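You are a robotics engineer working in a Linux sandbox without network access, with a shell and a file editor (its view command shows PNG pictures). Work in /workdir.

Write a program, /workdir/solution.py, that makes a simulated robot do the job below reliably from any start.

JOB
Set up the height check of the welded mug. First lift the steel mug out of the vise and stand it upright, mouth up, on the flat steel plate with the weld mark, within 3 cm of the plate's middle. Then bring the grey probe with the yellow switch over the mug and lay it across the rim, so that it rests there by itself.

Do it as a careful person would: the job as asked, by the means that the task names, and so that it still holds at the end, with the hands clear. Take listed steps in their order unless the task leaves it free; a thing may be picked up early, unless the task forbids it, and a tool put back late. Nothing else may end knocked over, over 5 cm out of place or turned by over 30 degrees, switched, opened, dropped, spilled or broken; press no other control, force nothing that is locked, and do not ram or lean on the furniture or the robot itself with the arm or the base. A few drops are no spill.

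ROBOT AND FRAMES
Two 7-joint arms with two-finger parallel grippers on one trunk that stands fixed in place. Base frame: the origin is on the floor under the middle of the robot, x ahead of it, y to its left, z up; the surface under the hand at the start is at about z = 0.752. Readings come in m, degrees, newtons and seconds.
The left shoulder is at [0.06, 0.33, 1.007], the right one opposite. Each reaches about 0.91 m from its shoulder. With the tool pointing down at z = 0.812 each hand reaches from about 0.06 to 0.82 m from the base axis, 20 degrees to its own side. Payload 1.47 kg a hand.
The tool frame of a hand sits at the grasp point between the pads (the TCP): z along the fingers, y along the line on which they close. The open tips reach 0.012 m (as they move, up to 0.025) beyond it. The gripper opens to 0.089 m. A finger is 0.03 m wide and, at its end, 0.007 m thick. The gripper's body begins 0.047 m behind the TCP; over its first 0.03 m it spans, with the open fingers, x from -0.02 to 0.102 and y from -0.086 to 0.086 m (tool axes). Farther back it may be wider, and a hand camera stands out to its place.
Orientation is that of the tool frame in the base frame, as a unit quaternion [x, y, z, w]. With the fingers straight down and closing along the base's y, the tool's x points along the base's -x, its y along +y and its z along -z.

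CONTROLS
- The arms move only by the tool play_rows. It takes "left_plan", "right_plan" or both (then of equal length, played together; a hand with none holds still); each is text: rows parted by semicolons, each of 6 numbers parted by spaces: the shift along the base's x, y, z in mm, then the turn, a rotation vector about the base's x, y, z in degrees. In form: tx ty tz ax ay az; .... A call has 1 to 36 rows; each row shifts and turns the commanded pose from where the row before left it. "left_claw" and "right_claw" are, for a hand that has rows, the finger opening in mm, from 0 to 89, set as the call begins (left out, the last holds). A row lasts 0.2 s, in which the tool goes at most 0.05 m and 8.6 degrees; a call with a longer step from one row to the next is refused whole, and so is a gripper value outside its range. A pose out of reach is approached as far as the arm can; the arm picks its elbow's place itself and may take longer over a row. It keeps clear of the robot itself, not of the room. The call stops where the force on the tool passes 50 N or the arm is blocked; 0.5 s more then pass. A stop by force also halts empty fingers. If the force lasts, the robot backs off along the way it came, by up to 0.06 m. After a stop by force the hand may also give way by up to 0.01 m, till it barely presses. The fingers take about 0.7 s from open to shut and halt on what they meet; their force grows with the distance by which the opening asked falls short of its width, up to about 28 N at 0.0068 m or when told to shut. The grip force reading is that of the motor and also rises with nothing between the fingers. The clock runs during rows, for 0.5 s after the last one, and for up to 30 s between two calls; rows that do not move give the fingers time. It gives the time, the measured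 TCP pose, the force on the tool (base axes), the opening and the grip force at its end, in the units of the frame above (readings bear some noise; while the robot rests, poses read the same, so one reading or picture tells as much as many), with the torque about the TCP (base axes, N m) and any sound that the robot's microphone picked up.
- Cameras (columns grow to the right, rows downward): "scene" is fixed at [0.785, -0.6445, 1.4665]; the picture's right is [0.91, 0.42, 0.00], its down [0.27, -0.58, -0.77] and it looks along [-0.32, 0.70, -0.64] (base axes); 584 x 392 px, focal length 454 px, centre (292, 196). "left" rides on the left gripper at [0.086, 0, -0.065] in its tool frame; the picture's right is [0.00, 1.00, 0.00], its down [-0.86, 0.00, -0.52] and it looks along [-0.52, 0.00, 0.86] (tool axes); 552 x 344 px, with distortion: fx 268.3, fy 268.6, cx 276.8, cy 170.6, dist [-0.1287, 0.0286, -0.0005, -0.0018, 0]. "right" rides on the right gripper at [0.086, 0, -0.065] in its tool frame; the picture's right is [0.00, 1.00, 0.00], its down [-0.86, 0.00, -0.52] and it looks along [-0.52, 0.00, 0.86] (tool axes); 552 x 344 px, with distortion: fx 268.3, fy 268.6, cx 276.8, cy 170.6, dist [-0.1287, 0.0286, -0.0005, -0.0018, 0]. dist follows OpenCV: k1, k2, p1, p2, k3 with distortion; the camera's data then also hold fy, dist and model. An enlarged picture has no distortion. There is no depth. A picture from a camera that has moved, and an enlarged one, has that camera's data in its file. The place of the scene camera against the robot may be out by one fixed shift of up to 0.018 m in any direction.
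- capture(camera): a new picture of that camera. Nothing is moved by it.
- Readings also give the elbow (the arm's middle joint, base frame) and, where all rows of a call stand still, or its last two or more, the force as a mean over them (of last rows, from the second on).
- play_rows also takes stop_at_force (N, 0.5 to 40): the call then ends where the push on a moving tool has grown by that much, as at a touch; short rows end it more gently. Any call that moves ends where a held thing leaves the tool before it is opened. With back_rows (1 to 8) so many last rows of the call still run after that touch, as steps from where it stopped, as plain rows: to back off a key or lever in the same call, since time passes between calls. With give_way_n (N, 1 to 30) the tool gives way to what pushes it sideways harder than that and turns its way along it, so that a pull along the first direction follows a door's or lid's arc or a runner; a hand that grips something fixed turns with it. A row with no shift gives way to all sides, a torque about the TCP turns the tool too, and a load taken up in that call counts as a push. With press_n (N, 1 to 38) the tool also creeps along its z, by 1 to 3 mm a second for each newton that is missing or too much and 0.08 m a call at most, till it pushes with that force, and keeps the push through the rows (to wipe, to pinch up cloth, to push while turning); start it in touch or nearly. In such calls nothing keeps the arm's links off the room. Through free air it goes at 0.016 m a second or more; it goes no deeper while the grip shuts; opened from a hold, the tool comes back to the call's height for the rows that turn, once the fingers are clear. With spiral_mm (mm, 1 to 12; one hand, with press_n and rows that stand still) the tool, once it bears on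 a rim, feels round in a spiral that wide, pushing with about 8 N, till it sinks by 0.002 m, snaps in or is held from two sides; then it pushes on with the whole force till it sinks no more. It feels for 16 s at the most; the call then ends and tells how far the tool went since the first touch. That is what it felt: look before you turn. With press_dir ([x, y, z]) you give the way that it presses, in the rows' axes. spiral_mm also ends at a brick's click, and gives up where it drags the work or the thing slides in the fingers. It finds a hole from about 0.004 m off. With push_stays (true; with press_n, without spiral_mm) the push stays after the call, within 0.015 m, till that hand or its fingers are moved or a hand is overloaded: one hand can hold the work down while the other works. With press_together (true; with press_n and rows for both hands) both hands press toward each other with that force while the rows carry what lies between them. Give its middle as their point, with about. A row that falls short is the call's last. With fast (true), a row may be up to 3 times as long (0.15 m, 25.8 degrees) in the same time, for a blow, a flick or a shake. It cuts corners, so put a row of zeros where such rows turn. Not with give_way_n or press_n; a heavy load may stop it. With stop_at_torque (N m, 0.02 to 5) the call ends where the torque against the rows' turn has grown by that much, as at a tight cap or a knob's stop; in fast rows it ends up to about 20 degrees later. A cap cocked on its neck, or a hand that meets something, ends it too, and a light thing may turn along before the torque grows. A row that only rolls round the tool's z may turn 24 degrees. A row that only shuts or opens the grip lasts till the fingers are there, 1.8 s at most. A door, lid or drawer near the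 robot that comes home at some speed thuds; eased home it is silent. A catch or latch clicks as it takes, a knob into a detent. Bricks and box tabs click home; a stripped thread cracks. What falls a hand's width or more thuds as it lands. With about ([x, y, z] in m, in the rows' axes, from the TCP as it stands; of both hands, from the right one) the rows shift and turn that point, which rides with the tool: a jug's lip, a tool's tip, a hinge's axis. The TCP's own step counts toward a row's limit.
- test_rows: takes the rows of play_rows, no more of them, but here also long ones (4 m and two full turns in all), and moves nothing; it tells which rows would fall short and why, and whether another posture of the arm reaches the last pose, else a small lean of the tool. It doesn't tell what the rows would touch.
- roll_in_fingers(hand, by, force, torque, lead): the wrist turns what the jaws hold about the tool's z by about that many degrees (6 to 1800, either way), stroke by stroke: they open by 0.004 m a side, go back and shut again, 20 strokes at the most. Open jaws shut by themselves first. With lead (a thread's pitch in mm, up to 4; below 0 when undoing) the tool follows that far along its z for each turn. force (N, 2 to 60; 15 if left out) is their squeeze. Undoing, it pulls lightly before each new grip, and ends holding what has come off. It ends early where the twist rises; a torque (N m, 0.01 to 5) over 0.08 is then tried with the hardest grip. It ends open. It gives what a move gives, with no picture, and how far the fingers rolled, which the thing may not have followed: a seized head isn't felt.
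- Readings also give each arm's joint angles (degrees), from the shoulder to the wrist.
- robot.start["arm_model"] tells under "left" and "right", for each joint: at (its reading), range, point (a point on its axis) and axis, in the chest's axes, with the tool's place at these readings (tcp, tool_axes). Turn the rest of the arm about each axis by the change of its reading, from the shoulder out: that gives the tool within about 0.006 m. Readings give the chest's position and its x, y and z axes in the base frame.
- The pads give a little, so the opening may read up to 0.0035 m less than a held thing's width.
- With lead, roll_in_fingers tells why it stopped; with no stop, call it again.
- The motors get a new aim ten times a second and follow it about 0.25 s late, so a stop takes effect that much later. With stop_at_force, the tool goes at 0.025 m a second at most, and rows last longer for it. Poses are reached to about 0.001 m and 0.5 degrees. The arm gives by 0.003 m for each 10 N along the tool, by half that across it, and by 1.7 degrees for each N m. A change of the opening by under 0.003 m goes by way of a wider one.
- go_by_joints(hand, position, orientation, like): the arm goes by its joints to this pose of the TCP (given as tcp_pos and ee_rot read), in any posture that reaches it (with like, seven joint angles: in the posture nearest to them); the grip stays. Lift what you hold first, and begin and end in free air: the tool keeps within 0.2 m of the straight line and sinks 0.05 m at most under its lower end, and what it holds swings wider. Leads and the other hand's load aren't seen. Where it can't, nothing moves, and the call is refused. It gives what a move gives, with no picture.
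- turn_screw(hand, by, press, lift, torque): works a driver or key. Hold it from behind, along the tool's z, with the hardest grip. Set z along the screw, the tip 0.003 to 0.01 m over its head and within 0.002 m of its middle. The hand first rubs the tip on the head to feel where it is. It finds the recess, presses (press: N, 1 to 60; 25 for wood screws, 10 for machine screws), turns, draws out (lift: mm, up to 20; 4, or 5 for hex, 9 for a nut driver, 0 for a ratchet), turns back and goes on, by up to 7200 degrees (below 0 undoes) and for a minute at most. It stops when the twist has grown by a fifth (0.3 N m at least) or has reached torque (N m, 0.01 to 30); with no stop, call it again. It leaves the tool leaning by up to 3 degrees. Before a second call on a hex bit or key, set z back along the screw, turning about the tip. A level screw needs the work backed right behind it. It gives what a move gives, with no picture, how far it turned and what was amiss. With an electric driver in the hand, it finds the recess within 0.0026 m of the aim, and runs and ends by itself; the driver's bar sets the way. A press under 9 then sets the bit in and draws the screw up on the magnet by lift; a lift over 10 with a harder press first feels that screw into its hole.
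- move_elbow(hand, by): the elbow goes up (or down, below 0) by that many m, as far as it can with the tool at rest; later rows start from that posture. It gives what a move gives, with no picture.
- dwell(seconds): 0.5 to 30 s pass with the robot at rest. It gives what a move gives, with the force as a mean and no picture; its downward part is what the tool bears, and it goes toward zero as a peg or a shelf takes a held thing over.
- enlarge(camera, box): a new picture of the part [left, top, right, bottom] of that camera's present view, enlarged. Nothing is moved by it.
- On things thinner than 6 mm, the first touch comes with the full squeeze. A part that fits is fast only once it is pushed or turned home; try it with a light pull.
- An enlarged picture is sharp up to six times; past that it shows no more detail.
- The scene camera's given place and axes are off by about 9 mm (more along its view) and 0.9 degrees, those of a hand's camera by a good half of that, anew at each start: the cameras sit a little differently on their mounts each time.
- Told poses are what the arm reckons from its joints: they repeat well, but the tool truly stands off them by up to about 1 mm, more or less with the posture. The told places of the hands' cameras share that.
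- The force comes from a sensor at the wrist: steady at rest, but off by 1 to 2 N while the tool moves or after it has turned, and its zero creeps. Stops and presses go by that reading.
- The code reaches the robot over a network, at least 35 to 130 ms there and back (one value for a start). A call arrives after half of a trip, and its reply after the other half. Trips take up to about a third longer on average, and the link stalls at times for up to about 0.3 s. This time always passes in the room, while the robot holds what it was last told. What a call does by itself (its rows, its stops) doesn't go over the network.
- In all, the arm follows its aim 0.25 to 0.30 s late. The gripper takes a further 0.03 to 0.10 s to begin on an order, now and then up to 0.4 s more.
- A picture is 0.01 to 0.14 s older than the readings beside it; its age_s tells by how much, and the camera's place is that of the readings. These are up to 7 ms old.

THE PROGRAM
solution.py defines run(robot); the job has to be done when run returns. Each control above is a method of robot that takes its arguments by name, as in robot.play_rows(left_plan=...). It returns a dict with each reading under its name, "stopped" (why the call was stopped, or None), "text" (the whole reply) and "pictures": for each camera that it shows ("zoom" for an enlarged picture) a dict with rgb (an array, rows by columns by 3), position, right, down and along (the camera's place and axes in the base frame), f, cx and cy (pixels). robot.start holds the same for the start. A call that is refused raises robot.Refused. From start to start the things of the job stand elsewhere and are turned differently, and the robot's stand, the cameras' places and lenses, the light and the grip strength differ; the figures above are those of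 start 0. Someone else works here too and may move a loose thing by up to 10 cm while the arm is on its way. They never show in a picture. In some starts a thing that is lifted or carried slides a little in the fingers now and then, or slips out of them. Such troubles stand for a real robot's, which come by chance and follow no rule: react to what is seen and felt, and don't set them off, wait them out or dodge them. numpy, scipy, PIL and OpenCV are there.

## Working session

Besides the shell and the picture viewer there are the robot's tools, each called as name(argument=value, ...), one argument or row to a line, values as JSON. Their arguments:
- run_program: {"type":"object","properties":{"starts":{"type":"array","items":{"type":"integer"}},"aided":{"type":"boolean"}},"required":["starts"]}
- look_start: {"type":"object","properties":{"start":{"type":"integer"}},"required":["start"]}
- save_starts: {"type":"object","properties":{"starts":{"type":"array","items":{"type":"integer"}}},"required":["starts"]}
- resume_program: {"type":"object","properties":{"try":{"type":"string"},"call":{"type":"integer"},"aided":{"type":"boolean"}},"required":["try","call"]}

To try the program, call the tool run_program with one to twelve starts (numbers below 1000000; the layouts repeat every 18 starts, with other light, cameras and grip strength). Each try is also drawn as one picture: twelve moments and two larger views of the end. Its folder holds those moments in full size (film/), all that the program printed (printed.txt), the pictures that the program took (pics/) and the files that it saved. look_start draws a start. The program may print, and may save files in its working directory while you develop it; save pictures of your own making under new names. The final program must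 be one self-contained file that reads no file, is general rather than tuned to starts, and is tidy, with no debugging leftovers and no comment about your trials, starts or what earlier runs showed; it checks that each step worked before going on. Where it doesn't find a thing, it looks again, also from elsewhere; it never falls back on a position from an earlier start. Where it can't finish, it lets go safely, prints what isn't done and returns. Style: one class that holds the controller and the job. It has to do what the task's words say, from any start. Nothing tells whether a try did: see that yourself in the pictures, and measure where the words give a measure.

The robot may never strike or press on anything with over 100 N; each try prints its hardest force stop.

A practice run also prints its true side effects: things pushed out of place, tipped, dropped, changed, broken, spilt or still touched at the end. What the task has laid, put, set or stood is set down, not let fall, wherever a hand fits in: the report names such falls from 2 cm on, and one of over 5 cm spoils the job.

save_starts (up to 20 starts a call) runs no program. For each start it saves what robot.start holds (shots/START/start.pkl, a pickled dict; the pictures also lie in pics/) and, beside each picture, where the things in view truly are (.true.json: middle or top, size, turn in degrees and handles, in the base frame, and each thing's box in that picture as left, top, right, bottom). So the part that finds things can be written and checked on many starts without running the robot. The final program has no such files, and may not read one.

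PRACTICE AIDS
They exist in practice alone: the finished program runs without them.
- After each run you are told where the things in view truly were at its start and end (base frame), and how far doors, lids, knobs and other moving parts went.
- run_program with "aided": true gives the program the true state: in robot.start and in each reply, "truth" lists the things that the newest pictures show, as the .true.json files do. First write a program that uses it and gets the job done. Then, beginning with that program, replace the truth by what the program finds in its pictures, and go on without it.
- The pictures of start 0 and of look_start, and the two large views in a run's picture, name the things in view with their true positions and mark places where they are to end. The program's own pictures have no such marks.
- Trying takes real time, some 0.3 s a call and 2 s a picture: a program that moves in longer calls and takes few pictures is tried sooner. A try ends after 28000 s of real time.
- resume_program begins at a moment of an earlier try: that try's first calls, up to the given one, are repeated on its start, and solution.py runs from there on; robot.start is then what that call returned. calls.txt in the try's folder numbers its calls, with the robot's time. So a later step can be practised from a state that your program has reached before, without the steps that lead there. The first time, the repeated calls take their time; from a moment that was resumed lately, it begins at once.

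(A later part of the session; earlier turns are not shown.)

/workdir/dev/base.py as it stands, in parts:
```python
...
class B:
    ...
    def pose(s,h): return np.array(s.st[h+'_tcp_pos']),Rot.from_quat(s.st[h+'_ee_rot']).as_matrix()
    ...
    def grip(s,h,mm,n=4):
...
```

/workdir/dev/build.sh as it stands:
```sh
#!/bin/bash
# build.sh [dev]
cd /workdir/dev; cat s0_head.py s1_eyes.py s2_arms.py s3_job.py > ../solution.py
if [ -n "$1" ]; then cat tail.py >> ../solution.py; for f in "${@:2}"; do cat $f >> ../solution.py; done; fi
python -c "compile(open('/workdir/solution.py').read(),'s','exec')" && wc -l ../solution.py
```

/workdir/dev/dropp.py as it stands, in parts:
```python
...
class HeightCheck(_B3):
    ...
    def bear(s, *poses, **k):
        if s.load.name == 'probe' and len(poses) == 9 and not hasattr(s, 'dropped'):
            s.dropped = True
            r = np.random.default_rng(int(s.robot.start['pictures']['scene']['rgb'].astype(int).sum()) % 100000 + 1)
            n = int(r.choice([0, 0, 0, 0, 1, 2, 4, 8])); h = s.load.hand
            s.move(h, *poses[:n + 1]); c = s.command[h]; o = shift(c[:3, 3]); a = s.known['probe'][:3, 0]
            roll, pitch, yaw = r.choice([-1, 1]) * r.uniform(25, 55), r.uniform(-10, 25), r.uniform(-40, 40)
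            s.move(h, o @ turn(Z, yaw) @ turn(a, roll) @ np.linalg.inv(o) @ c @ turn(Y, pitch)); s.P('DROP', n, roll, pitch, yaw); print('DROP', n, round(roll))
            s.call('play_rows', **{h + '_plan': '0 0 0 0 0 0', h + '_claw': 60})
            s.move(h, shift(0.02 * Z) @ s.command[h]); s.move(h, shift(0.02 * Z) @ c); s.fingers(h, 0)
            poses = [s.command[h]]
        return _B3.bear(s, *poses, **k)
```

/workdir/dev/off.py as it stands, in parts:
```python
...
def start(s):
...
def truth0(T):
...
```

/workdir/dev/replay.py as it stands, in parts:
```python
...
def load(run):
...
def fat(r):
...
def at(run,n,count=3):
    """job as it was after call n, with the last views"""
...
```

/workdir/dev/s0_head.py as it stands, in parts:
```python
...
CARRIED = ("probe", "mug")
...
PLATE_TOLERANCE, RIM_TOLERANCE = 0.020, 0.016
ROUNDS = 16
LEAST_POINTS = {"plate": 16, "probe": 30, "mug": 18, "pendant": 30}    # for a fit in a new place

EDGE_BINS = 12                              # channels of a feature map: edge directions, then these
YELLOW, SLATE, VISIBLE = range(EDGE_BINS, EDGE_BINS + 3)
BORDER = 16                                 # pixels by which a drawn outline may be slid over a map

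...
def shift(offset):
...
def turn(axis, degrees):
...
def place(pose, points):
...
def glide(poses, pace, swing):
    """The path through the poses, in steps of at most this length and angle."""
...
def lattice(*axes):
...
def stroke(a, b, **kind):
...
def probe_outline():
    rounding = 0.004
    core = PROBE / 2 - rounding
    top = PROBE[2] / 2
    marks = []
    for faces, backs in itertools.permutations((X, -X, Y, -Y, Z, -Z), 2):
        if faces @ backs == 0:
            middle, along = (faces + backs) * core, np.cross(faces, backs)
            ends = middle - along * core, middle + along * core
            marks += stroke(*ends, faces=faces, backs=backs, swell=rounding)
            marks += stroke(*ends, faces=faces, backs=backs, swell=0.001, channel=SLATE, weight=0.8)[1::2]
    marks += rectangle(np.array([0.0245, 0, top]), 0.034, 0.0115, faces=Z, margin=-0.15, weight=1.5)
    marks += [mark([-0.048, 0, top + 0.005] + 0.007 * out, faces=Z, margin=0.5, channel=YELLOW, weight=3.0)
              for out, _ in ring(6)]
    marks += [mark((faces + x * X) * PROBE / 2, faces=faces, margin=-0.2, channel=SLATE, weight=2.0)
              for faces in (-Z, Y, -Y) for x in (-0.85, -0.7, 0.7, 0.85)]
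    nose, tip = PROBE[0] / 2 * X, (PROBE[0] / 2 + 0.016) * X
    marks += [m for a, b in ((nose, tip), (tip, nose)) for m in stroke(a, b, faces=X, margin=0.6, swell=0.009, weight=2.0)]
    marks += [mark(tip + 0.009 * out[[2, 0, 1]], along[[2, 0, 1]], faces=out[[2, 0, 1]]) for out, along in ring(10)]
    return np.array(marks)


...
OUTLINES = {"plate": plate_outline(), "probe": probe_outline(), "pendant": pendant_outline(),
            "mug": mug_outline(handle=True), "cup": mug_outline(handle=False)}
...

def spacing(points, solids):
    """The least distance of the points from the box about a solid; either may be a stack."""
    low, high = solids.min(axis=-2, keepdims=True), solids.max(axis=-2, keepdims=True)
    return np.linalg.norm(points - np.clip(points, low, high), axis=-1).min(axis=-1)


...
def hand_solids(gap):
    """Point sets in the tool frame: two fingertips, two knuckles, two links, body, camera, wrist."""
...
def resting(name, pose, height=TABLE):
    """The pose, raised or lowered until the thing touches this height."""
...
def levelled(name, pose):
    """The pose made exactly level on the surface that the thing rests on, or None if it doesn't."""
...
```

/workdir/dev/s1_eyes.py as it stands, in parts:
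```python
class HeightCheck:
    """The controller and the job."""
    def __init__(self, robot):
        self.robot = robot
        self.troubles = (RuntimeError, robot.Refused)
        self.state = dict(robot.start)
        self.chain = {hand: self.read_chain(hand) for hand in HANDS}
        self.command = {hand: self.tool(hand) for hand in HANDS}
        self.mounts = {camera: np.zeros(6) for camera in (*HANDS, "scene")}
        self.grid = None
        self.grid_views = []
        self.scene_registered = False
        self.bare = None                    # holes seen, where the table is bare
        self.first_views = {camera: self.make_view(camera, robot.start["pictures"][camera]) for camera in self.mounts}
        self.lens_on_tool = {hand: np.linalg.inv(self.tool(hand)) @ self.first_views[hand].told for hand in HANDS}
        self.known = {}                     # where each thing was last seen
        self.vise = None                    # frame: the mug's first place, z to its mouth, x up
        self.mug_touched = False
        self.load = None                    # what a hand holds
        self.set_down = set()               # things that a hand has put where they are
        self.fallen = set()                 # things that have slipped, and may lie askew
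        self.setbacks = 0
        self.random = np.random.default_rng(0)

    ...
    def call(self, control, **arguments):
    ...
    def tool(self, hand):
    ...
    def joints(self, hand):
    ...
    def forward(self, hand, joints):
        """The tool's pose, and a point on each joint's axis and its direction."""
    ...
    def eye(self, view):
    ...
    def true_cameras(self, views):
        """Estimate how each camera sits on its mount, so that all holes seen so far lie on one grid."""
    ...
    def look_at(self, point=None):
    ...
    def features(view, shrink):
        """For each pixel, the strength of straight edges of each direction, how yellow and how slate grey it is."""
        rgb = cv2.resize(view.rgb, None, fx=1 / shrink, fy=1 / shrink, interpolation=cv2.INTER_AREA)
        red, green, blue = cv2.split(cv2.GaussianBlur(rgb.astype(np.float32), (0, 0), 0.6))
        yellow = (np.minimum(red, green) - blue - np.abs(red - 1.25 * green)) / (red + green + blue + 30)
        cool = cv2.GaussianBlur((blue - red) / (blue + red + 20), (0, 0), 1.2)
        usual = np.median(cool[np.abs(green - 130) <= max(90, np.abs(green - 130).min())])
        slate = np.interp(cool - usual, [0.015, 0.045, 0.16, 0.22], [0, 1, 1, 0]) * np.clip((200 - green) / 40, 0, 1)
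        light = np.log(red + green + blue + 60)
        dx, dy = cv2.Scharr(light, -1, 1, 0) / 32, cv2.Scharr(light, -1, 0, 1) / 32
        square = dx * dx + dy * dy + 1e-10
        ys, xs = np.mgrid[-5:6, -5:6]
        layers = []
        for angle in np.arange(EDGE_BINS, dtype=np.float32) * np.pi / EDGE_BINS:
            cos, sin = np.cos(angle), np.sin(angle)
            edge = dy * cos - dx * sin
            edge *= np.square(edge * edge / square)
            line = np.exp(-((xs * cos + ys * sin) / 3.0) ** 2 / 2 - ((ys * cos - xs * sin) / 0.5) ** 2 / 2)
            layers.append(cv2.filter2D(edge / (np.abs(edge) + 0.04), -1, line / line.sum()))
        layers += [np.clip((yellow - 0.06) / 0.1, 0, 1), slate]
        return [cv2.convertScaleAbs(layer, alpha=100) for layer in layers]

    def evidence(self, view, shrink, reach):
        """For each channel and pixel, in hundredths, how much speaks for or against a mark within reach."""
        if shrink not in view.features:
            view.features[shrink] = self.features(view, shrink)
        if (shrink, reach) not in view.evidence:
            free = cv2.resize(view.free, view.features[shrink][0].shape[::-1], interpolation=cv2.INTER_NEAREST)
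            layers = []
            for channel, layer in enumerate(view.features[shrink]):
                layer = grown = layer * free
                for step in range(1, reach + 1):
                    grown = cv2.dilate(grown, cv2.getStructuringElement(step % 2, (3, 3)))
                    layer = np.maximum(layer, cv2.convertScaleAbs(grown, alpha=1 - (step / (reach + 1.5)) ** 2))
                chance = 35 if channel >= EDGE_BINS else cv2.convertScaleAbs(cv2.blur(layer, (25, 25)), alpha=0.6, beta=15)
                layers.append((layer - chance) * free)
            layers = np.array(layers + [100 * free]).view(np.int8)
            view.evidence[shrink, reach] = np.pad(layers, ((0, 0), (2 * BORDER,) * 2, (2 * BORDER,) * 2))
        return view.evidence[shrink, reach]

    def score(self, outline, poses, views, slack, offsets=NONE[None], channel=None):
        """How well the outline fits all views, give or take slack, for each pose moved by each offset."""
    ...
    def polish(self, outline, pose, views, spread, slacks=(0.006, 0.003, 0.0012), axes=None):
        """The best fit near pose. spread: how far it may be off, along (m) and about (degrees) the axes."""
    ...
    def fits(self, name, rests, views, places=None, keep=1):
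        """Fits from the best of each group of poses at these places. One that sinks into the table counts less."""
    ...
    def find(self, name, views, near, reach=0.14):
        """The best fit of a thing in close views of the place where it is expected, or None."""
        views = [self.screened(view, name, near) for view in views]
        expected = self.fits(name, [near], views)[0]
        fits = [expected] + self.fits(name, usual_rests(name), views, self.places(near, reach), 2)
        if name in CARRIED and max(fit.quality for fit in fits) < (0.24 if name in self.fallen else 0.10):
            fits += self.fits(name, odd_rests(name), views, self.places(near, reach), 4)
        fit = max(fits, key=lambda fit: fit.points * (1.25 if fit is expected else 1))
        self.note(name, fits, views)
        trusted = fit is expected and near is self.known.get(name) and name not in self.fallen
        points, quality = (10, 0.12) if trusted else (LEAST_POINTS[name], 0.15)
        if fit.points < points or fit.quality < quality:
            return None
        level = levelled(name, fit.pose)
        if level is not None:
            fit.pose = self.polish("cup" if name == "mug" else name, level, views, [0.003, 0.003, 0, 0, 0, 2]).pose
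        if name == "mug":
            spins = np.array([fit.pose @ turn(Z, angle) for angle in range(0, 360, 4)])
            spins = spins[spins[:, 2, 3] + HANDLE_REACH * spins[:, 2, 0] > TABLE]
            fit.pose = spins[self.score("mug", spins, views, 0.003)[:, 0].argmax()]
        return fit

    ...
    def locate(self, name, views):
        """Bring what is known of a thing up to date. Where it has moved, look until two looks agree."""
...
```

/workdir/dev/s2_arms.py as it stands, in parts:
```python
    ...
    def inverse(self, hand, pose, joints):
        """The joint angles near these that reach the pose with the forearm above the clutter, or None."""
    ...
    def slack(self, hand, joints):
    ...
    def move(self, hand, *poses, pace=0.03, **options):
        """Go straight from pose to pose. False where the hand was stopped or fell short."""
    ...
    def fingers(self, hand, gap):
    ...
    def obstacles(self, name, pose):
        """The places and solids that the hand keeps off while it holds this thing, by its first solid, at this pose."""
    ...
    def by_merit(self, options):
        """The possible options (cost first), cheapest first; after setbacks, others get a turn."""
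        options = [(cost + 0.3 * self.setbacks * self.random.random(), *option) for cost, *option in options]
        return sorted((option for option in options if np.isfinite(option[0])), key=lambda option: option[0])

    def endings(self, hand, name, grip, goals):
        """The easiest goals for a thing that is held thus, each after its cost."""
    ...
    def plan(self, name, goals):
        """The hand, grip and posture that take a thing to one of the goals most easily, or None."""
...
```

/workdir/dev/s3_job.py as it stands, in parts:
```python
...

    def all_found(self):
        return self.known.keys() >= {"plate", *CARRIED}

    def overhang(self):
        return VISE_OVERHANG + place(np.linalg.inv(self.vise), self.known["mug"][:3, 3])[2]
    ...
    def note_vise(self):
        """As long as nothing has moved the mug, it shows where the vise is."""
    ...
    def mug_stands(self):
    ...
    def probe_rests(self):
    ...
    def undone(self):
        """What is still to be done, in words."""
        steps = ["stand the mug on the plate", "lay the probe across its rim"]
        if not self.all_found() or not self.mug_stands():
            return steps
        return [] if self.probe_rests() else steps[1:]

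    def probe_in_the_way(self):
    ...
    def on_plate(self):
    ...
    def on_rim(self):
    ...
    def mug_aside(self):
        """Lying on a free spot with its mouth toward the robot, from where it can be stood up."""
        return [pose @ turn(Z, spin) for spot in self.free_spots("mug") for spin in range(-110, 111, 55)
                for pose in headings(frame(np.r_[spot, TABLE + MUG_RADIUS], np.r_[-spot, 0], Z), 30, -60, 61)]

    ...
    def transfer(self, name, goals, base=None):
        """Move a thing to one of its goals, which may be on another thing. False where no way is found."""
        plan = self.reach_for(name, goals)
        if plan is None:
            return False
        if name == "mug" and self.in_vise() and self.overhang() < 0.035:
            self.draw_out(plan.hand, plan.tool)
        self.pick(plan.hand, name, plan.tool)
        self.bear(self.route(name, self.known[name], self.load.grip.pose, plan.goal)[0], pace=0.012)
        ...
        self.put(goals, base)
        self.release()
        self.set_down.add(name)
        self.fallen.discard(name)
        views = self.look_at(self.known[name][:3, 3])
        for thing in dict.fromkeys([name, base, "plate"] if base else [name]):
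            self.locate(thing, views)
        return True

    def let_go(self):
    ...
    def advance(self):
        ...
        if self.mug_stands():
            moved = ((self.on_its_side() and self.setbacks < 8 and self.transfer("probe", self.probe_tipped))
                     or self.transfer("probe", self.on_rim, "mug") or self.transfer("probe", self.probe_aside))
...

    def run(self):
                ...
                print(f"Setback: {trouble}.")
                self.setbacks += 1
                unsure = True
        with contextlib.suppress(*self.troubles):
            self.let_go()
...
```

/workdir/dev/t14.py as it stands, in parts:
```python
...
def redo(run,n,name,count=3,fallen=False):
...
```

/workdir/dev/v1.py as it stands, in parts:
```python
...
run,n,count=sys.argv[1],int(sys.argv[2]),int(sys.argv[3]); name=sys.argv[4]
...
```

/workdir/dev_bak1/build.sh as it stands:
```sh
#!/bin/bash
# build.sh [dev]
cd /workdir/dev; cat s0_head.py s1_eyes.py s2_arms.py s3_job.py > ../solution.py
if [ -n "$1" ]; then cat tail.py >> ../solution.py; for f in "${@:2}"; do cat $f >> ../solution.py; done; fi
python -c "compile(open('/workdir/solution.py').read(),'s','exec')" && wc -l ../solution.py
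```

```bash
cd /workdir && for s in 0 2 10; do echo == $s; awk '/DROP/{f=1} f' runs/018_start$s/long.txt | grep -E "FIT (seek |held )?probe|PLAN|LETGO|DROP|stopped|claw': 0" | cut -c1-200 | head -34; done
```

```text
== 0
[83 106s/233] DROP 2 25.13931144062573 14.512670387934989 4.00593162143484
[87 111s/242] play left {'left_claw': 0} [0.6267, -0.0504, 0.9548] F [0.3, 0.0, -0.1] gap 0.0 q [41, 27, -6, 91, -12, 40, 32] 
[88 112s/243] LETGO
[99 115s/262] FIT probe 3 45/0.23@0 44/0.30@2 40/0.21@1 39/0.20@1 31/0.16@2 err [1, 0, -3] tilt 95 167
[105 115s/270] PLAN probe ('right', 'z', [0.27, 0.25, -0.93], 'x', [0.83, 0.44, 0.35], [1.0, 23.0, 13.0, 107.0, 10.0, 33.0, -24.0], 'turn 59', 'at', [8.0, 28.0, -0.0])
[111 127s/284] FIT probe 3 70/0.35@0 67/0.34@0 59/0.24@2 58/0.21@1 49/0.19@1 err [-12, -9, -4] tilt 167 167
[116 131s/294] FIT probe 3 72/0.36@0 67/0.32@0 61/0.24@3 56/0.20@1 45/0.17@1 err [-12, -9, -4] tilt 167 167
[119 139s/302] play right {'stop_at_force': 5} [0.6818, -0.1534, 0.8331] F [-0.1, -0.2, 0.9] gap 0.0416 q [-1, 32, 16, 104, 16, 25, -31] stopped in row 2 (right hand): the force on the tool changed by
[119 139s/302] LETGO
[130 142s/317] FIT probe 3 82/0.39@0 73/0.33@0 66/0.23@1 62/0.24@1 54/0.20@2 err [1, -2, 0] tilt 168 167
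[135 142s/324] PLAN probe ('right', 'z', [0.28, 0.2, -0.94], 'x', [0.82, 0.46, 0.34], [2.0, 24.0, 13.0, 107.0, 4.0, 31.0, -19.0], 'turn 46', 'at', [8.0, 0.0, -15.0])
[140 149s/335] FIT probe 3 80/0.39@0 79/0.39@0 69/0.34@0 58/0.23@1 48/0.19@1 err [1, -1, 0] tilt 167 167
[145 153s/343] FIT probe 3 72/0.33@0 69/0.34@1 50/0.20@1 47/0.19@3 46/0.23@8 err [1, -1, -1] tilt 162 167
[149 161s/350] play right {'right_claw': 0} [0.6872, -0.1451, 0.8118] F [-1.4, 0.3, 3.4] gap 0.0428 q [-4, 37, 20, 102, 13, 24, -30] 
[153 164s/358] FIT held probe 3 65/0.37@0 65/0.37@0 err [1, -1, -1] tilt 164 166
[157 169s/367] FIT held probe 3 36/0.29@0 36/0.28@0 err [1, 0, -2] tilt 179 177
[159 173s/372] play right {'stop_at_force': 3} [0.4749, -0.2099, 0.9076] F [-0.1, 0.0, -1.9] gap 0.04 q [-10, -5, 22, 133, 14, 50, -73] stopped in row 2 (right hand): the force on the tool changed by 
[162 173s/375] FIT held probe 3 36/0.30@0 36/0.29@0 err [1, -1, -2] tilt 179 177
[167 177s/382] FIT probe 3 65/0.30@0 6/0.03@181 6/0.03@151 5/0.04@154 2/0.04@173 err [1, -1, -3] tilt 175 180
[167 177s/383] LETGO
== 2
[78 104s/223] DROP 0 46.70578639644707 2.1508556405507377 -6.148919630159654
[82 111s/233] play left {'left_claw': 0} [0.749, 0.0716, 0.9531] F [0.2, -0.3, 0.0] gap 0.0 q [29, 39, -9, 72, -6, 47, 28] 
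[83 112s/235] LETGO
[95 116s/253] FIT probe 3 65/0.30@0 65/0.30@0 25/0.10@27 24/0.10@97 16/0.09@4 err [2, 1, -2] tilt 88 90
[100 116s/262] PLAN probe None
[100 116s/262] PLAN probe ('right', 'z', [0.43, 0.61, -0.67], 'x', [0.38, 0.55, 0.74], [16.0, 51.0, 18.0, 79.0, 47.0, 14.0, -75.0], 'turn 50', 'at', [-17.0, 30.0, 0.0])
[106 131s/278] FIT probe 3 63/0.32@0 63/0.32@0 40/0.19@0 32/0.22@5 29/0.17@4 err [1, 1, -1] tilt 86 90
[111 135s/286] FIT probe 3 59/0.30@0 59/0.30@0 35/0.18@0 33/0.23@8 28/0.18@3 err [2, 0, -1] tilt 85 90
[115 142s/294] play right {'right_claw': 0} [0.7761, 0.0997, 0.8017] F [-0.1, 0.6, 0.1] gap 0.03 q [23, 69, 13, 55, 39, 19, -66] 
[119 146s/303] FIT held probe 3 50/0.31@0 48/0.31@0 err [2, 1, 0] tilt 90 90
[123 150s/312] FIT held probe 3 50/0.32@0 48/0.30@2 err [3, 0, 0] tilt 88 90
[125 154s/317] play right {'stop_at_force': 3} [0.5143, -0.0124, 0.927] F [-0.1, -0.2, -1.3] gap 0.03 q [1, 11, 23, 120, 56, 44, -105] stopped in row 2 (right hand): the force on the tool changed by a
[128 154s/321] FIT held probe 3 52/0.32@0 52/0.32@0 err [4, 1, -2] tilt 88 91
[133 158s/328] FIT probe 3 87/0.33@0 13/0.05@171 5/0.03@118 5/0.03@183 4/0.02@151 err [2, 0, 0] tilt 85 90
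[133 158s/328] LETGO
== 10
[83 102s/224] DROP 0 -37.74466639854622 -6.8440053139480534 -18.91117484327383
[87 107s/231] play left {'left_claw': 0} [0.7447, 0.0698, 0.9528] F [-0.1, -0.1, -0.2] gap 0.0 q [28, 38, -7, 74, -6, 46, 26] 
[88 108s/232] LETGO
[100 111s/250] FIT probe 3 72/0.31@0 58/0.24@3 53/0.29@0 52/0.20@4 43/0.19@3 err [1, 1, -1] tilt 168 171
[106 111s/259] PLAN probe ('left', 'z', [0.33, -0.39, -0.86], 'x', [0.71, -0.51, 0.5], [5.0, 51.0, 10.0, 71.0, 19.0, 37.0, -41.0], 'turn 37', 'at', [33.0, 0.0, -17.0])
[111 120s/268] FIT probe 3 67/0.36@0 61/0.31@1 49/0.24@4 44/0.31@1 43/0.19@6 err [0, 0, 0] tilt 170 171
[116 123s/275] FIT probe 3 60/0.37@0 53/0.31@0 46/0.27@3 41/0.18@0 40/0.18@0 err [0, 0, 0] tilt 169 171
[120 132s/284] play left {'left_claw': 0} [0.8225, 0.1032, 0.7953] F [-0.2, -0.3, 2.0] gap 0.042 q [8, 67, 9, 51, 17, 41, -35] 
[124 135s/294] FIT held probe 3 40/0.33@0 39/0.32@0 err [1, 0, -1] tilt 170 171
[124 135s/294] LETGO
[125 142s/304] play left {'stop_at_force': 4} [0.8231, 0.1032, 0.8035] F [-0.2, 0.3, -0.8] gap 0.04 q [8, 66, 10, 51, 16, 42, -34] stopped in row 6 (left hand): the force on the tool changed by as muc
[138 148s/319] FIT probe 3 76/0.34@0 65/0.25@1 61/0.22@2 54/0.30@1 54/0.21@2 err [2, 2, -1] tilt 167 171
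[144 148s/326] PLAN probe ('left', 'z', [0.34, -0.39, -0.85], 'x', [0.76, -0.42, 0.5], [5.0, 50.0, 10.0, 71.0, 20.0, 36.0, -36.0], 'turn 71', 'at', [33.0, -0.0, -24.0])
[149 155s/332] FIT probe 3 61/0.34@0 58/0.30@0 50/0.24@3 45/0.21@3 42/0.30@0 err [0, 1, 0] tilt 170 171
[154 158s/339] FIT probe 3 58/0.35@0 53/0.31@0 48/0.28@4 47/0.28@4 40/0.21@4 err [0, 1, 0] tilt 170 171
[158 166s/344] play left {'left_claw': 0} [0.8244, 0.1039, 0.7966] F [-0.8, -0.2, 2.9] gap 0.042 q [9, 65, 8, 55, 18, 36, -31] 
[162 170s/352] FIT held probe 3 43/0.37@0 42/0.36@0 err [1, 1, 0] tilt 170 172
[162 170s/352] LETGO
[163 177s/359] play left {'stop_at_force': 4} [0.8248, 0.1036, 0.8085] F [0.1, -0.4, -0.4] gap 0.04 q [9, 64, 9, 55, 16, 37, -30] stopped in row 6 (left hand): the force on the tool changed by as much
[176 183s/374] FIT probe 3 71/0.32@0 63/0.24@2 58/0.21@3 51/0.20@3 46/0.26@2 err [1, 2, -2] tilt 169 171
[182 183s/380] PLAN probe ('left', 'z', [0.51, -0.36, -0.78], 'x', [0.71, -0.33, 0.62], [29.0, 39.0, -17.0, 95.0, 68.0, 23.0, -67.0], 'turn 75', 'at', [-17.0, 0.0, -16.0])
[187 191s/388] FIT probe 3 71/0.32@0 69/0.32@0 55/0.22@4 49/0.28@0 48/0.18@6 err [0, 1, -1] tilt 168 171
[192 195s/396] FIT probe 3 67/0.31@0 65/0.31@0 51/0.21@4 51/0.21@4 48/0.19@3 err [0, 0, -1] tilt 167 171
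[196 203s/403] play left {'left_claw': 0} [0.7702, 0.1294, 0.7974] F [0.1, -0.4, 2.3] gap 0.04 q [23, 49, -10, 85, 76, 21, -71] 
[200 206s/412] FIT held probe 3 60/0.39@0 60/0.39@0 err [1, 1, 0] tilt 166 167
[204 211s/423] FIT held probe 3 28/0.21@0 27/0.21@0 err [-2, 0, -1] tilt 177 180
[206 216s/431] play left {'stop_at_force': 3} [0.491, 0.1251, 0.9011] F [0.2, 0.9, 0.3] gap 0.04 q [21, 14, -18, 120, 58, 73, -133] stopped in row 2 (left hand): the force on the tool changed by as mu
[209 216s/434] FIT held probe 3 27/0.21@0 26/0.20@0 err [-1, 0, -1] tilt 179 178
[214 220s/443] FIT probe 3 54/0.29@0 6/0.04@155 3/0.03@160 -0/0.03@159 -5/-0.02@151 err [-1, 2, -1] tilt 179 180
[214 220s/444] LETGO
```

```bash
cd /workdir && awk '/DROP/{f=1} f' runs/018_start4/long.txt | grep -E "FIT|PLAN|LETGO|DROP" | cut -c1-170 | head -16;  awk '/DROP/{f=1} f' runs/018_start6/long.txt | grep -E "FIT probe" | awk '{print $6}' | cut -d@ -f1 | sort -t/ -k1 -n -r | head -8 | tr '\n' ' '
```

```text
[85 103s/237] DROP 8 -47.62203638086969 -4.430011647552642 -6.427913175357418
[90 109s/246] LETGO
[99 113s/259] FIT plate 3 34/0.34@0 34/0.34@0 17/0.16@27 err [0, -1, -2] tilt 0 0
[102 113s/265] FIT probe 3 -40/-0.13@0 err [265, 236, 906] tilt 2 171
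[102 113s/269] FIT seek probe 3 7/0.08@0 4/0.03@44 4/0.05@31 4/0.03@18 4/0.04@30 err [-11, 221, 748] tilt 170 171
[104 113s/277] FIT probe 2 -9/-0.03@0 err [-12, 229, 746] tilt 169 171
[105 113s/279] FIT probe 1 13/0.22@0 13/0.23@3 13/0.16@71 13/0.15@32 11/0.16@3 err [507, -91, 747] tilt 86 171
[106 113s/281] FIT probe 1 -16/-0.16@0 err [-55, 251, 746] tilt 90 171
[109 113s/284] FIT mug 3 38/0.37@0 38/0.36@0 13/0.13@38 10/0.09@40 9/0.09@31 err [2, 8, -1] tilt 0 0
[111 113s/287] FIT pendant 2 50/0.21@0 50/0.21@0 28/0.12@100 err [813.0, 307.0, 752.0] tilt 0 0
[118 126s/301] FIT probe 3 -39/-0.12@0 err [265, 238, 904] tilt 3 171
[118 126s/309] FIT seek probe 5 20/0.18@0 16/0.12@7 14/0.10@13 12/0.13@8 4/0.02@680 err [505, -89, 748] tilt 90 171
[120 126s/317] FIT probe 2 32/0.27@0 31/0.26@0 27/0.20@2 27/0.25@3 25/0.18@7 err [503, -91, 753] tilt 86 171
[120 126s/317] PLAN probe None
[120 126s/317] PLAN probe None
[120 126s/317] PLAN probe None
21/0.16 20/0.15 20/0.15 20/0.15 20/0.14 19/0.15 19/0.15 19/0.15 
```

```bash
cd /workdir/dev && cat > t11.py <<'E'
from replay import *
run,n,h=sys.argv[1],int(sys.argv[2]),sys.argv[3]
L,rec=load(run)
j,V,r=at(run,n,3)
j0=HeightCheck(SimpleNamespace(Refused=OSError,start=fat(L[0][2]))); j0.true_cameras(list(j0.first_views.values())); j.bare=j0.bare
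def last(name):
    x=[q for q in rec if q[0]<=n and q[1].split()[-1]==name and not q[1].startswith('seek')][-1]; return x[2][0][0]
j.known={k:last(k) for k in('plate','mug','probe')}
j.known['mug']=levelled('mug',j.known['mug']); j.set_down={'mug'}
j.command[h]=j.tool(h); grip=SimpleNamespace(pose=np.linalg.inv(j.known['probe'])@j.tool(h),opening=0.056)
print('grip',grip.pose[:3,3],'tips',place(grip.pose,hand_solids(0.056)[:2])[...,2].max(axis=1))
O=j.endings(h,'probe',grip,j.on_rim())
P=j.forward(h,j.joints(h))[1]; print(len(O),'stretch',np.linalg.norm(P[5]-P[1]))
for c,g in O[:5]:
    route=j.route('probe',j.known['probe'],grip.pose,g); q=j.joints(h); why='ok'
    for i,p in enumerate(glide([j.command[h],*route,g@grip.pose],0.06,12)[1:]):
        b,q=q,j.inverse(h,p,q)
        if q is None: why='ik %d %s'%(i,np.degrees(b).round()); break
        if np.abs(q-b).max()>0.7: why='jump %d'%i; break
        if j.slack(h,q)<0.12: why='slack %d %s'%(i,np.degrees(q).round()); break
    print('%.1f'%c,why)
E
python t11.py 018_start10 124 left; python t11.py 018_start10 162 left; python v1.py 018_start4 120 2 probe
python - <<'E'
import sys; sys.path.insert(0,'/workdir/dev')
from replay import *
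full=OUTLINES['probe']; OUTLINES['s']=full[full[:,14]==SLATE]; OUTLINES['e']=full[full[:,14]<0]; OUTLINES['y']=full[full[:,14]==YELLOW]
for run,n,c in (('018_start4',120,2),('018_start0',99,3),('018_start0',130,3),('018_start2',95,3),('018_start10',100,3),('018_start10',192,3),('018_start10',214,3)):
    L,rec=load(run); j,V,r=at(run,n,c); P=[q for q in rec if q[0]==n and q[1]=='probe'][0][2][0][0]
    print(run,n,[(v.camera,[round(float(j.score(o,P[None],[v],0.0012)[0,0])) for o in 'esy']) for v in V])
E
```

```text
grip [ 0.033  0.001 -0.025] tips [0.002 0.001]
12 stretch 0.6414467651054228
0.1 ik 0 [  9.  59.   8.  40.  14.  58. -28.]
0.1 ik 0 [  9.  59.   8.  40.  14.  58. -28.]
0.1 ik 0 [  9.  59.   8.  40.  14.  58. -28.]
0.1 ik 0 [  9.  59.   8.  40.  14.  58. -28.]
0.1 ik 0 [  9.  59.   8.  40.  14.  58. -28.]
grip [ 0.035  0.002 -0.025] tips [0.001 0.001]
12 stretch 0.6344293648781903
0.1 ik 0 [ 10.  55.   6.  47.  15.  53. -24.]
0.1 ik 0 [ 10.  55.   6.  47.  15.  53. -24.]
0.1 ik 0 [ 10.  55.   6.  47.  15.  53. -24.]
0.1 ik 0 [ 10.  55.   6.  47.  15.  53. -24.]
0.1 ik 0 [ 10.  55.   6.  47.  15.  53. -24.]
018_start4 120 [('left', [6, 17, 0]), ('right', [7, 2, 0])]
018_start0 99 [('scene', [9, 6, 0]), ('left', [9, 16, -6]), ('right', [9, 2, 0])]
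018_start0 130 [('scene', [11, 17, 0]), ('left', [11, 18, 0]), ('right', [10, 13, 0])]
018_start2 95 [('scene', [2, 11, 1]), ('left', [4, 13, 10]), ('right', [7, 5, 12])]
018_start10 100 [('scene', [11, 10, 0]), ('left', [6, 17, 0]), ('right', [14, 18, -4])]
018_start10 192 [('scene', [9, 11, 0]), ('left', [8, 12, 0]), ('right', [6, 17, 4])]
018_start10 214 [('scene', [12, 16, 0]), ('left', [8, 13, 0]), ('right', [9, -4, 0])]
```

View /tmp/m.png

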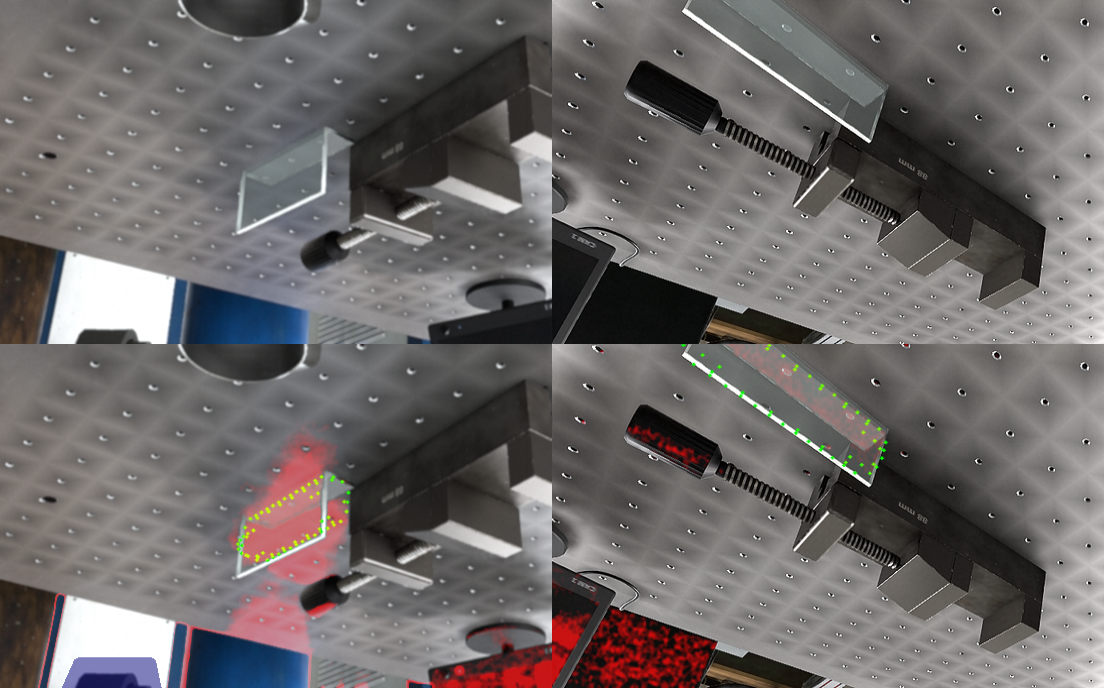

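```bash
cd /workdir/dev && python - <<'E'
def rep(old,new):
    global s
    assert s.count(old)==1,(s.count(old),old)
    s=s.replace(old,new)
s=open('s0_head.py').read()
rep("YELLOW, SLATE, VISIBLE = range(EDGE_BINS, EDGE_BINS + 3)\n","YELLOW, SLATE, NOT_SLATE, VISIBLE = range(EDGE_BINS, EDGE_BINS + 4)\nCOLOUR_CHANCE = {YELLOW: 35, SLATE: 35, NOT_SLATE: 80}\n")
rep('''channel=SLATE, weight=0.8)[1::2]
''','''channel=SLATE, weight=0.8)[1::2]
            marks += stroke(*ends, faces=faces, backs=backs, swell=0.012, channel=NOT_SLATE, weight=1.6)[1::3]
''')
open('s0_head.py','w').write(s)
s=open('s1_eyes.py').read()
rep("0, 1), slate]","0, 1), slate, 1 - slate]")
rep('''                chance = 35 if channel >= EDGE_BINS else cv2.convertScaleAbs(cv2.blur(layer, (25, 25)), alpha=0.6, beta=15)
''','''                chance = COLOUR_CHANCE.get(channel) or cv2.convertScaleAbs(cv2.blur(layer, (25, 25)), alpha=0.6, beta=15)
''')
open('s1_eyes.py','w').write(s)
s=open('s2_arms.py').read()
rep("< 0.635\n","< (0.643 if self.load else 0.633)\n")
open('s2_arms.py','w').write(s)
E
cat > t16.py <<'E'
from t14 import *
C=[('018_start4',120,'probe',2),('018_start4',105,'probe',1),('017_start7',92,'probe',1),('017_start7',130,'probe',2),('017_start7',105,'probe',2),
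('017_start7',91,'probe'),('018_start0',99,'probe'),('018_start0',111,'probe'),('018_start0',116,'probe'),('018_start0',130,'probe'),('018_start2',95,'probe'),('018_start10',100,'probe'),('018_start10',214,'probe'),('017_start0',68,'probe')]
for a in C[int(sys.argv[1])::2]: redo(*a,fallen=True)
E
python t16.py 0 > /tmp/a.txt & python t16.py 1 > /tmp/b.txt; wait; sort /tmp/a.txt /tmp/b.txt; python v1.py 018_start0 111 3 probe
```

```text
017_start0 68 probe 3 old 127/0.33 new 111/0.32@0 110/0.31@0 41/0.22@1 40/0.17@6 ok 1.7s 0.0
017_start7 105 probe 2 old 21/0.18 new 19/0.22@0 16/0.16@8 15/0.13@112 10/0.05@249 REJ 3.7s None
017_start7 130 probe 2 old 29/0.16 new 23/0.13@0 22/0.11@61 21/0.10@107 21/0.11@84 REJ 2.3s None
017_start7 91 probe 3 old 20/0.09 new 41/0.25@0 39/0.21@0 39/0.21@0 37/0.20@11 ok 5.7s 169.0
017_start7 92 probe 1 old 26/0.31 new 21/0.23@0 19/0.19@5 19/0.19@12 19/0.19@8 REJ 1.8s None
018_start0 111 probe 3 old 70/0.35 new 76/0.24@0 76/0.30@1 76/0.30@1 75/0.29@1 ok 1.7s 167.0
018_start0 116 probe 3 old 72/0.36 new 77/0.31@0 77/0.31@0 68/0.27@2 63/0.19@1 ok 1.7s 167.0
018_start0 130 probe 3 old 82/0.39 new 92/0.35@0 79/0.29@0 79/0.24@2 74/0.22@1 ok 1.7s 166.0
018_start0 99 probe 3 old 45/0.23 new 56/0.25@0 55/0.24@0 55/0.24@1 52/0.28@2 ok 1.7s 97.0
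018_start10 100 probe 3 old 72/0.31 new 88/0.32@0 82/0.28@0 69/0.23@3 65/0.20@4 ok 1.6s 168.0
018_start10 214 probe 3 old 54/0.29 new 65/0.27@0 15/0.07@154 12/0.05@150 -0/0.00@156 ok 1.8s 179.0
018_start2 95 probe 3 old 65/0.30 new 75/0.29@0 75/0.28@0 37/0.14@1 34/0.12@0 ok 1.9s 90.0
018_start4 105 probe 1 old 13/0.22 new 16/0.23@0 15/0.22@0 15/0.22@3 14/0.17@0 REJ 1.9s None
018_start4 120 probe 2 old 32/0.27 new 28/0.18@0 28/0.18@0 27/0.18@1 21/0.12@11 REJ 3.5s None
```

View /tmp/m.png

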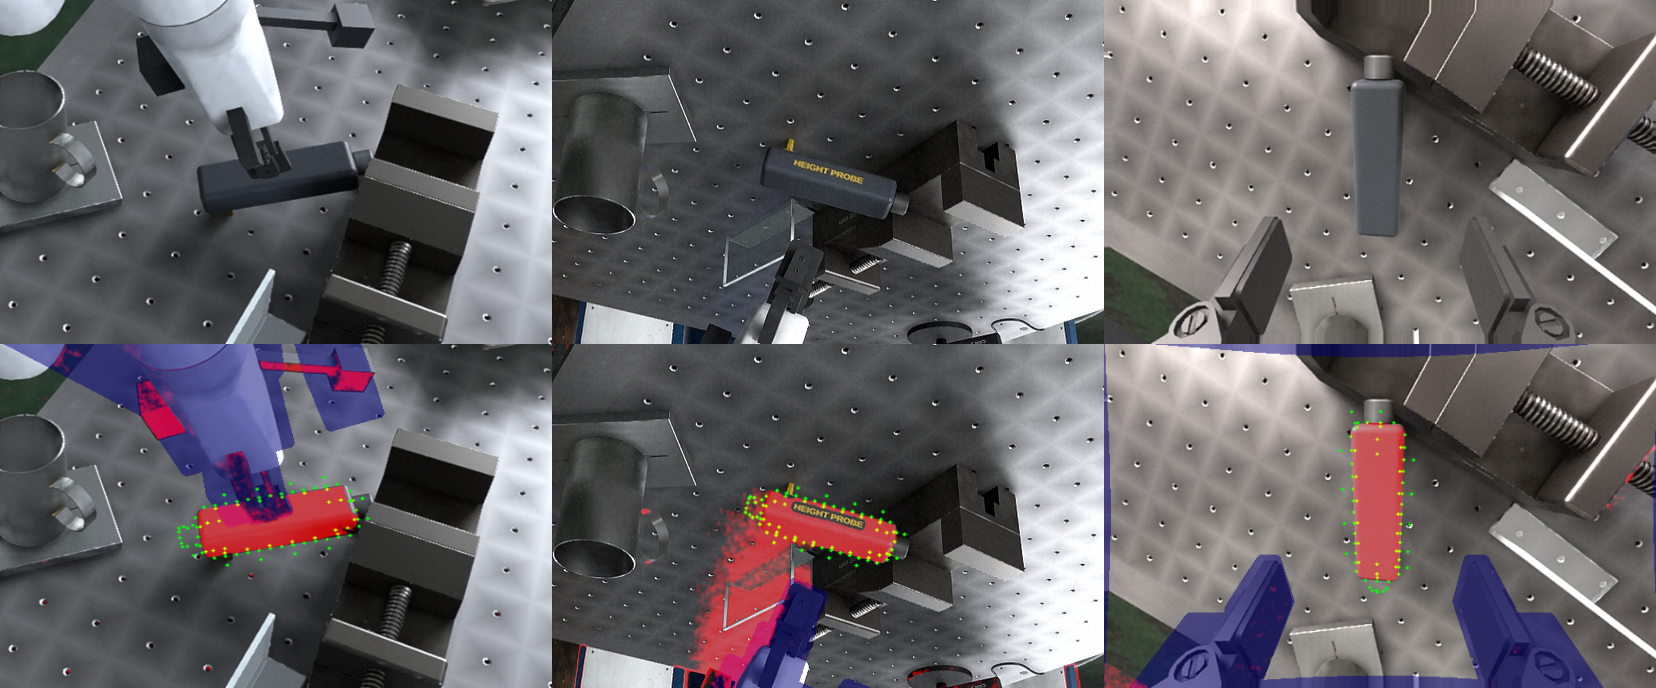

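```bash
cd /workdir/dev && cat > t17.py <<'E'
from replay import *
TW=np.array([np.eye(4)]+[turn(a,180) for a in (X,Y,Z)])
full=OUTLINES['probe']
def truthfix(P,T):
    c=np.array(T['centre']); best=None
    for p in P@TW:
        e=np.linalg.norm((place(p,0.008*X)-c)[:2])+abs(np.degrees(np.arccos(np.clip(p[2,2],-1,1)))-T['tilt'])/3000
        if best is None or e<best[0]: best=(e,p)
    return best[1]
for run,ns in (('018_start0',(111,116,130,140,145,167)),('018_start10',(100,111,116,138,187,214)),('018_start2',(95,106,111,133)),('017_start7',(91,)),('014_start11',(84,103,105,157,243)),('014_start3',(85,165,188))):
    L,rec=load(run)
    for n in ns:
        j,V,r=at(run,n,3); q=[q for q in rec if q[0]==n and q[1]=='probe']
        if not q: continue
        P=truthfix(q[0][2][0][0],q[0][4]['probe']); P=j.polish('probe',P,V,[0.006,0.006,0.005,4,4,5]).pose
        print(run[-7:],n,q[0][4]['probe']['tilt'],*[j.score('probe',P@TW,V,s)[:,0].round().astype(int) for s in (0.0012,0.003)],'rolled',[round(j.polish('probe',P@turn(X,a),V,[0.006,0.006,0.005,4,4,5]).points) for a in(90,-90)],flush=True)
E
python t17.py
```

```text
_start0 111 167 [87 46 32 76] [91 57 42 79] rolled [77, 66]
_start0 116 167 [89 49 35 78] [93 63 47 80] rolled [78, 67]
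_start0 130 167 [92 49 34 79] [95 59 43 81] rolled [82, 74]
_start0 140 167 [86 43 29 75] [90 54 41 78] rolled [68, 66]
_start0 145 167 [82 43 31 66] [90 58 41 72] rolled [68, 65]
_start0 167 180 [74 38 30 64] [80 47 38 67] rolled [58, 48]
start10 100 171 [82 49 34 67] [87 56 41 71] rolled [75, 70]
start10 111 171 [76 46 29 64] [80 55 36 67] rolled [65, 60]
start10 116 171 [66 46 27 57] [69 56 34 59] rolled [61, 54]
start10 138 171 [87 52 40 70] [92 59 45 73] rolled [84, 78]
start10 187 171 [77 36 20 63] [82 44 31 66] rolled [62, 56]
start10 214 180 [65 27 18 57] [69 38 30 61] rolled [36, 47]
_start2 95 90 [75 31 29 34] [81 35 35 38] rolled [34, 32]
_start2 106 90 [78 37 34 50] [83 40 38 53] rolled [49, 35]
_start2 111 90 [72 30 27 45] [78 34 32 48] rolled [45, 31]
_start2 133 90 [94 47 45 51] [102  55  52  58] rolled [49, 28]
_start7 91 171 [32 14  7 25] [39 18 13 27] rolled [23, 9]
start11 84 171 [  5  -6 -10   3] [ 9 -2 -5  7] rolled [18, 1]
start11 105 171 [ -9 -14   1  -7] [-10 -13   7  -7] rolled [-3, -3]
start11 157 171 [72 32 17 47] [80 46 28 54] rolled [60, 35]
start11 243 171 [ -2 -12 -16  -1] [  3  -7 -11   5] rolled [14, 0]
_start3 85 90 [95 42 32 53] [102  48  39  58] rolled [55, 48]
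_start3 165 90 [99 45 33 42] [109  50  39  48] rolled [47, 39]
_start3 188 90 [87 36 33 44] [92 41 40 49] rolled [51, 37]
```

```bash
cd /workdir/dev && cat > t18.py <<'E'
from replay import *
for run in sys.argv[1:]:
    L,rec=load(run); out=[]
    for q in [q for q in rec if q[1]=='mug' and q[2][0][2]>0.2][:5]:
        n=q[0]; j,V,r=at(run,n,3); P=q[2][0][0]
        F=j.fits('mug',[P,P@turn(X,180)],V)
        out.append('%s %.0f:%.0f'%('up' if P[2,2]>0.7 else 'lie',F[0].points,F[1].points))
    print(run,' | '.join(out),flush=True)
E
python t18.py 018_start0 018_start2 018_start4 018_start5 > /tmp/a.txt & python t18.py 018_start7 018_start10 018_start16 017_start9 > /tmp/b.txt; wait; cat /tmp/a.txt /tmp/b.txt
```

```text
018_start0 lie 48:30 | lie 44:31 | lie 42:28 | lie 30:24 | up 30:18
018_start2 lie 48:29 | lie 44:27 | lie 42:26 | lie 28:19 | up 45:25
018_start4 lie 44:32 | lie 40:31 | lie 37:28 | lie 25:22 | up 37:22
018_start5 lie 48:24 | lie 39:26 | lie 37:25 | lie 28:20 | up 50:28
018_start7 lie 43:31 | lie 43:32 | lie 40:31 | lie 30:22 | up 39:24
018_start10 lie 42:30 | lie 39:30 | lie 39:30 | lie 28:23 | up 40:22
018_start16 lie 40:25 | lie 32:22 | lie 32:22 | up 51:34 | up 47:31
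017_start9 lie 39:25 | lie 29:20 | lie 29:19 | up 40:26
```

```bash
cd /workdir/dev && python - <<'E'
def rep(old,new):
    global s
    assert s.count(old)==1,(s.count(old),old)
    s=s.replace(old,new)
s=open('s0_head.py').read()
rep('''

def spacing(points, solids):''','''
TWINS = {"mug": [turn(X, end) for end in (0, 180)],     # turns after which a thing looks much the same
         "probe": [turn(Z, end) @ turn(X, roll) for end in (0, 180) for roll in (0, 90, 180, 270)]}


def spacing(points, solids):''')
rep("ROUNDS = 16\n","ROUNDS, PATIENCE = 20, 5                    # steps in all; times that one setback may come\n")
open('s0_head.py','w').write(s)
s=open('s1_eyes.py').read()
rep('''        fit = max(fits, key=lambda fit: fit.points * (1.25 if fit is expected else 1))
''','''        if name in self.fallen:
            fits += self.fits(name, max(fits, key=lambda fit: fit.points).pose @ TWINS[name], views)
        trusted = expected if near is self.known.get(name) and name not in self.fallen else None
        fit = max(fits, key=lambda fit: fit.points * (1.25 if fit is trusted else 1))
''')
rep('''        trusted = fit is expected and near is self.known.get(name) and name not in self.fallen
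        points, quality = (10, 0.12) if trusted else''','''        points, quality = (10, 0.12) if fit is trusted else''')
rep("        self.setbacks = 0\n","        self.setbacks = []\n")
rep("(0.24 if name in self.fallen else 0.10)","(0.26 if name in self.fallen else 0.12)")
open('s1_eyes.py','w').write(s)
s=open('s0_head.py').read()
rep('"probe": 30, "mug": 18','"probe": 35, "mug": 18')
open('s0_head.py','w').write(s)
s=open('s2_arms.py').read()
rep("0.3 * self.setbacks *","0.3 * len(self.setbacks) *")
open('s2_arms.py','w').write(s)
s=open('s3_job.py').read()
rep("self.setbacks < 8","len(self.setbacks) < 4")
rep('''                self.setbacks += 1
                unsure = True
''','''                self.setbacks.append(str(trouble))
                unsure = True
                if self.setbacks.count(str(trouble)) == PATIENCE:
                    break
''')
rep('''        self.fallen.discard(name)
        views = self.look_at(self.known[name][:3, 3])
        for thing in dict.fromkeys([name, base, "plate"] if base else [name]):
            self.locate(thing, views)
''','''        views = self.look_at(self.known[name][:3, 3])
        for thing in dict.fromkeys([name, base, "plate"] if base else [name]):
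            self.locate(thing, views)
        self.fallen.discard(name)
''')
rep('''        if not self.all_found() or not self.mug_stands():
            return steps
        return [] if self.probe_rests() else steps[1:]
''','''        if not (self.known.keys() >= {"plate", "mug"} and self.mug_stands()):
            return steps
        return [] if "probe" in self.known and self.probe_rests() else steps[1:]
''')
rep('''    def all_found(self):
        return self.known.keys() >= {"plate", *CARRIED}

''','')
rep("30, -60, 61)]","30, -90, 91)]")
open('s3_job.py','w').write(s)
E
cat > t19.py <<'E'
# random fallen probes: is there a plan?
from off import *
rng=np.random.default_rng(int(sys.argv[1])); res=[]
for s in map(int,sys.argv[2:]):
    j,V,T=start(s); j.true_cameras(V); G=truth0(T)
    G['pendant']=shift(T['laser height probe']['centre'])@turn(Z,T['laser height probe']['yaw'])@shift([.010,.318,-.015])@turn(Z,-142)@shift([.004,.101,0])
    j.known=dict(G); j.note_vise(); j.known['mug']=j.plan('mug',j.on_plate()).goal; j.set_down.add('mug'); k=0
    while k<25:
        kind=rng.choice(['flat','side','down'])
        R={'flat':np.eye(4),'side':turn(X,rng.choice([-90,90])),'down':turn(Y,9)@turn(X,180)}[kind]
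        P=resting('probe',shift(np.r_[rng.normal(0,0.05,2),0])@shift(G['probe'][:3,3])@turn(Z,T['laser height probe']['yaw']+rng.normal(0,30))@R)
        pts=place(P,lattice(np.linspace(-.0675,.08,16),[-.02,.02],[-.015,.015]))
        gap=min(spacing(place(np.linalg.inv(w),pts),sol) for w,S in j.obstacles('probe',None) for sol in S if w is not j.known['plate'])
        if gap<=0: continue
        k+=1; j.known['probe']=P; t=time.time(); how='NONE'
        for nm,g in (('tip',j.probe_tipped),('rim',j.on_rim),('aside',j.probe_aside))[kind!='side':]:
            p=j.plan('probe',g())
            if p: how=nm; break
        res.append((kind,how))
        if how=='NONE' or time.time()-t>15: print(s,kind,how,P[:2,3],'gap %.0f'%(1000*gap),'%.1fs'%(time.time()-t),flush=True)
import collections; print(sorted(collections.Counter((str(a),b) for a,b in res).items()))
E
python t19.py 0 0 5 > /tmp/a.txt & python t19.py 1 6 7 > /tmp/b.txt; wait; cat /tmp/a.txt /tmp/b.txt
```

```text
0 down NONE [0.771 0.006] gap 13 0.3s
0 down NONE [0.822 0.056] gap 23 0.1s
[(('down', 'NONE'), 2), (('down', 'rim'), 13), (('flat', 'rim'), 16), (('side', 'rim'), 1), (('side', 'tip'), 18)]
[(('down', 'rim'), 18), (('flat', 'rim'), 13), (('side', 'tip'), 19)]
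```

```bash
cd /workdir/dev && sed -i 's/r.choice(\[0, 0, 0, 0, 1, 2, 4, 8\])/r.choice([0, 0, 0, 0, 1, 2, 3])/' dropp.py && cat > dropm.py <<'E'


_B4 = HeightCheck
class HeightCheck(_B4):
    """dev only: opens the fingers once on the mug's way"""
    def bear(s, *poses, **k):
        if s.load.name == 'mug' and len(poses) == 9 and not hasattr(s, 'droppedm'):
            s.droppedm = True
            r = np.random.default_rng(int(s.robot.start['pictures']['scene']['rgb'].astype(int).sum()) % 100000 + 2)
            n = int(r.choice([0, 0, 1, 2, 3, 5, 8])); h = s.load.hand
            s.move(h, *poses[:n + 1]); s.P('DROP', n); print('DROP mug', n)
            s.call('play_rows', **{h + '_plan': '0 0 0 0 0 0', h + '_claw': 78})
            s.move(h, shift(0.03 * Z) @ s.command[h]); s.fingers(h, 0)
            poses = [s.command[h]]
        return _B4.bear(s, *poses, **k)
E
./build.sh dev dropm.py
```

```text
1332 ../solution.py
```

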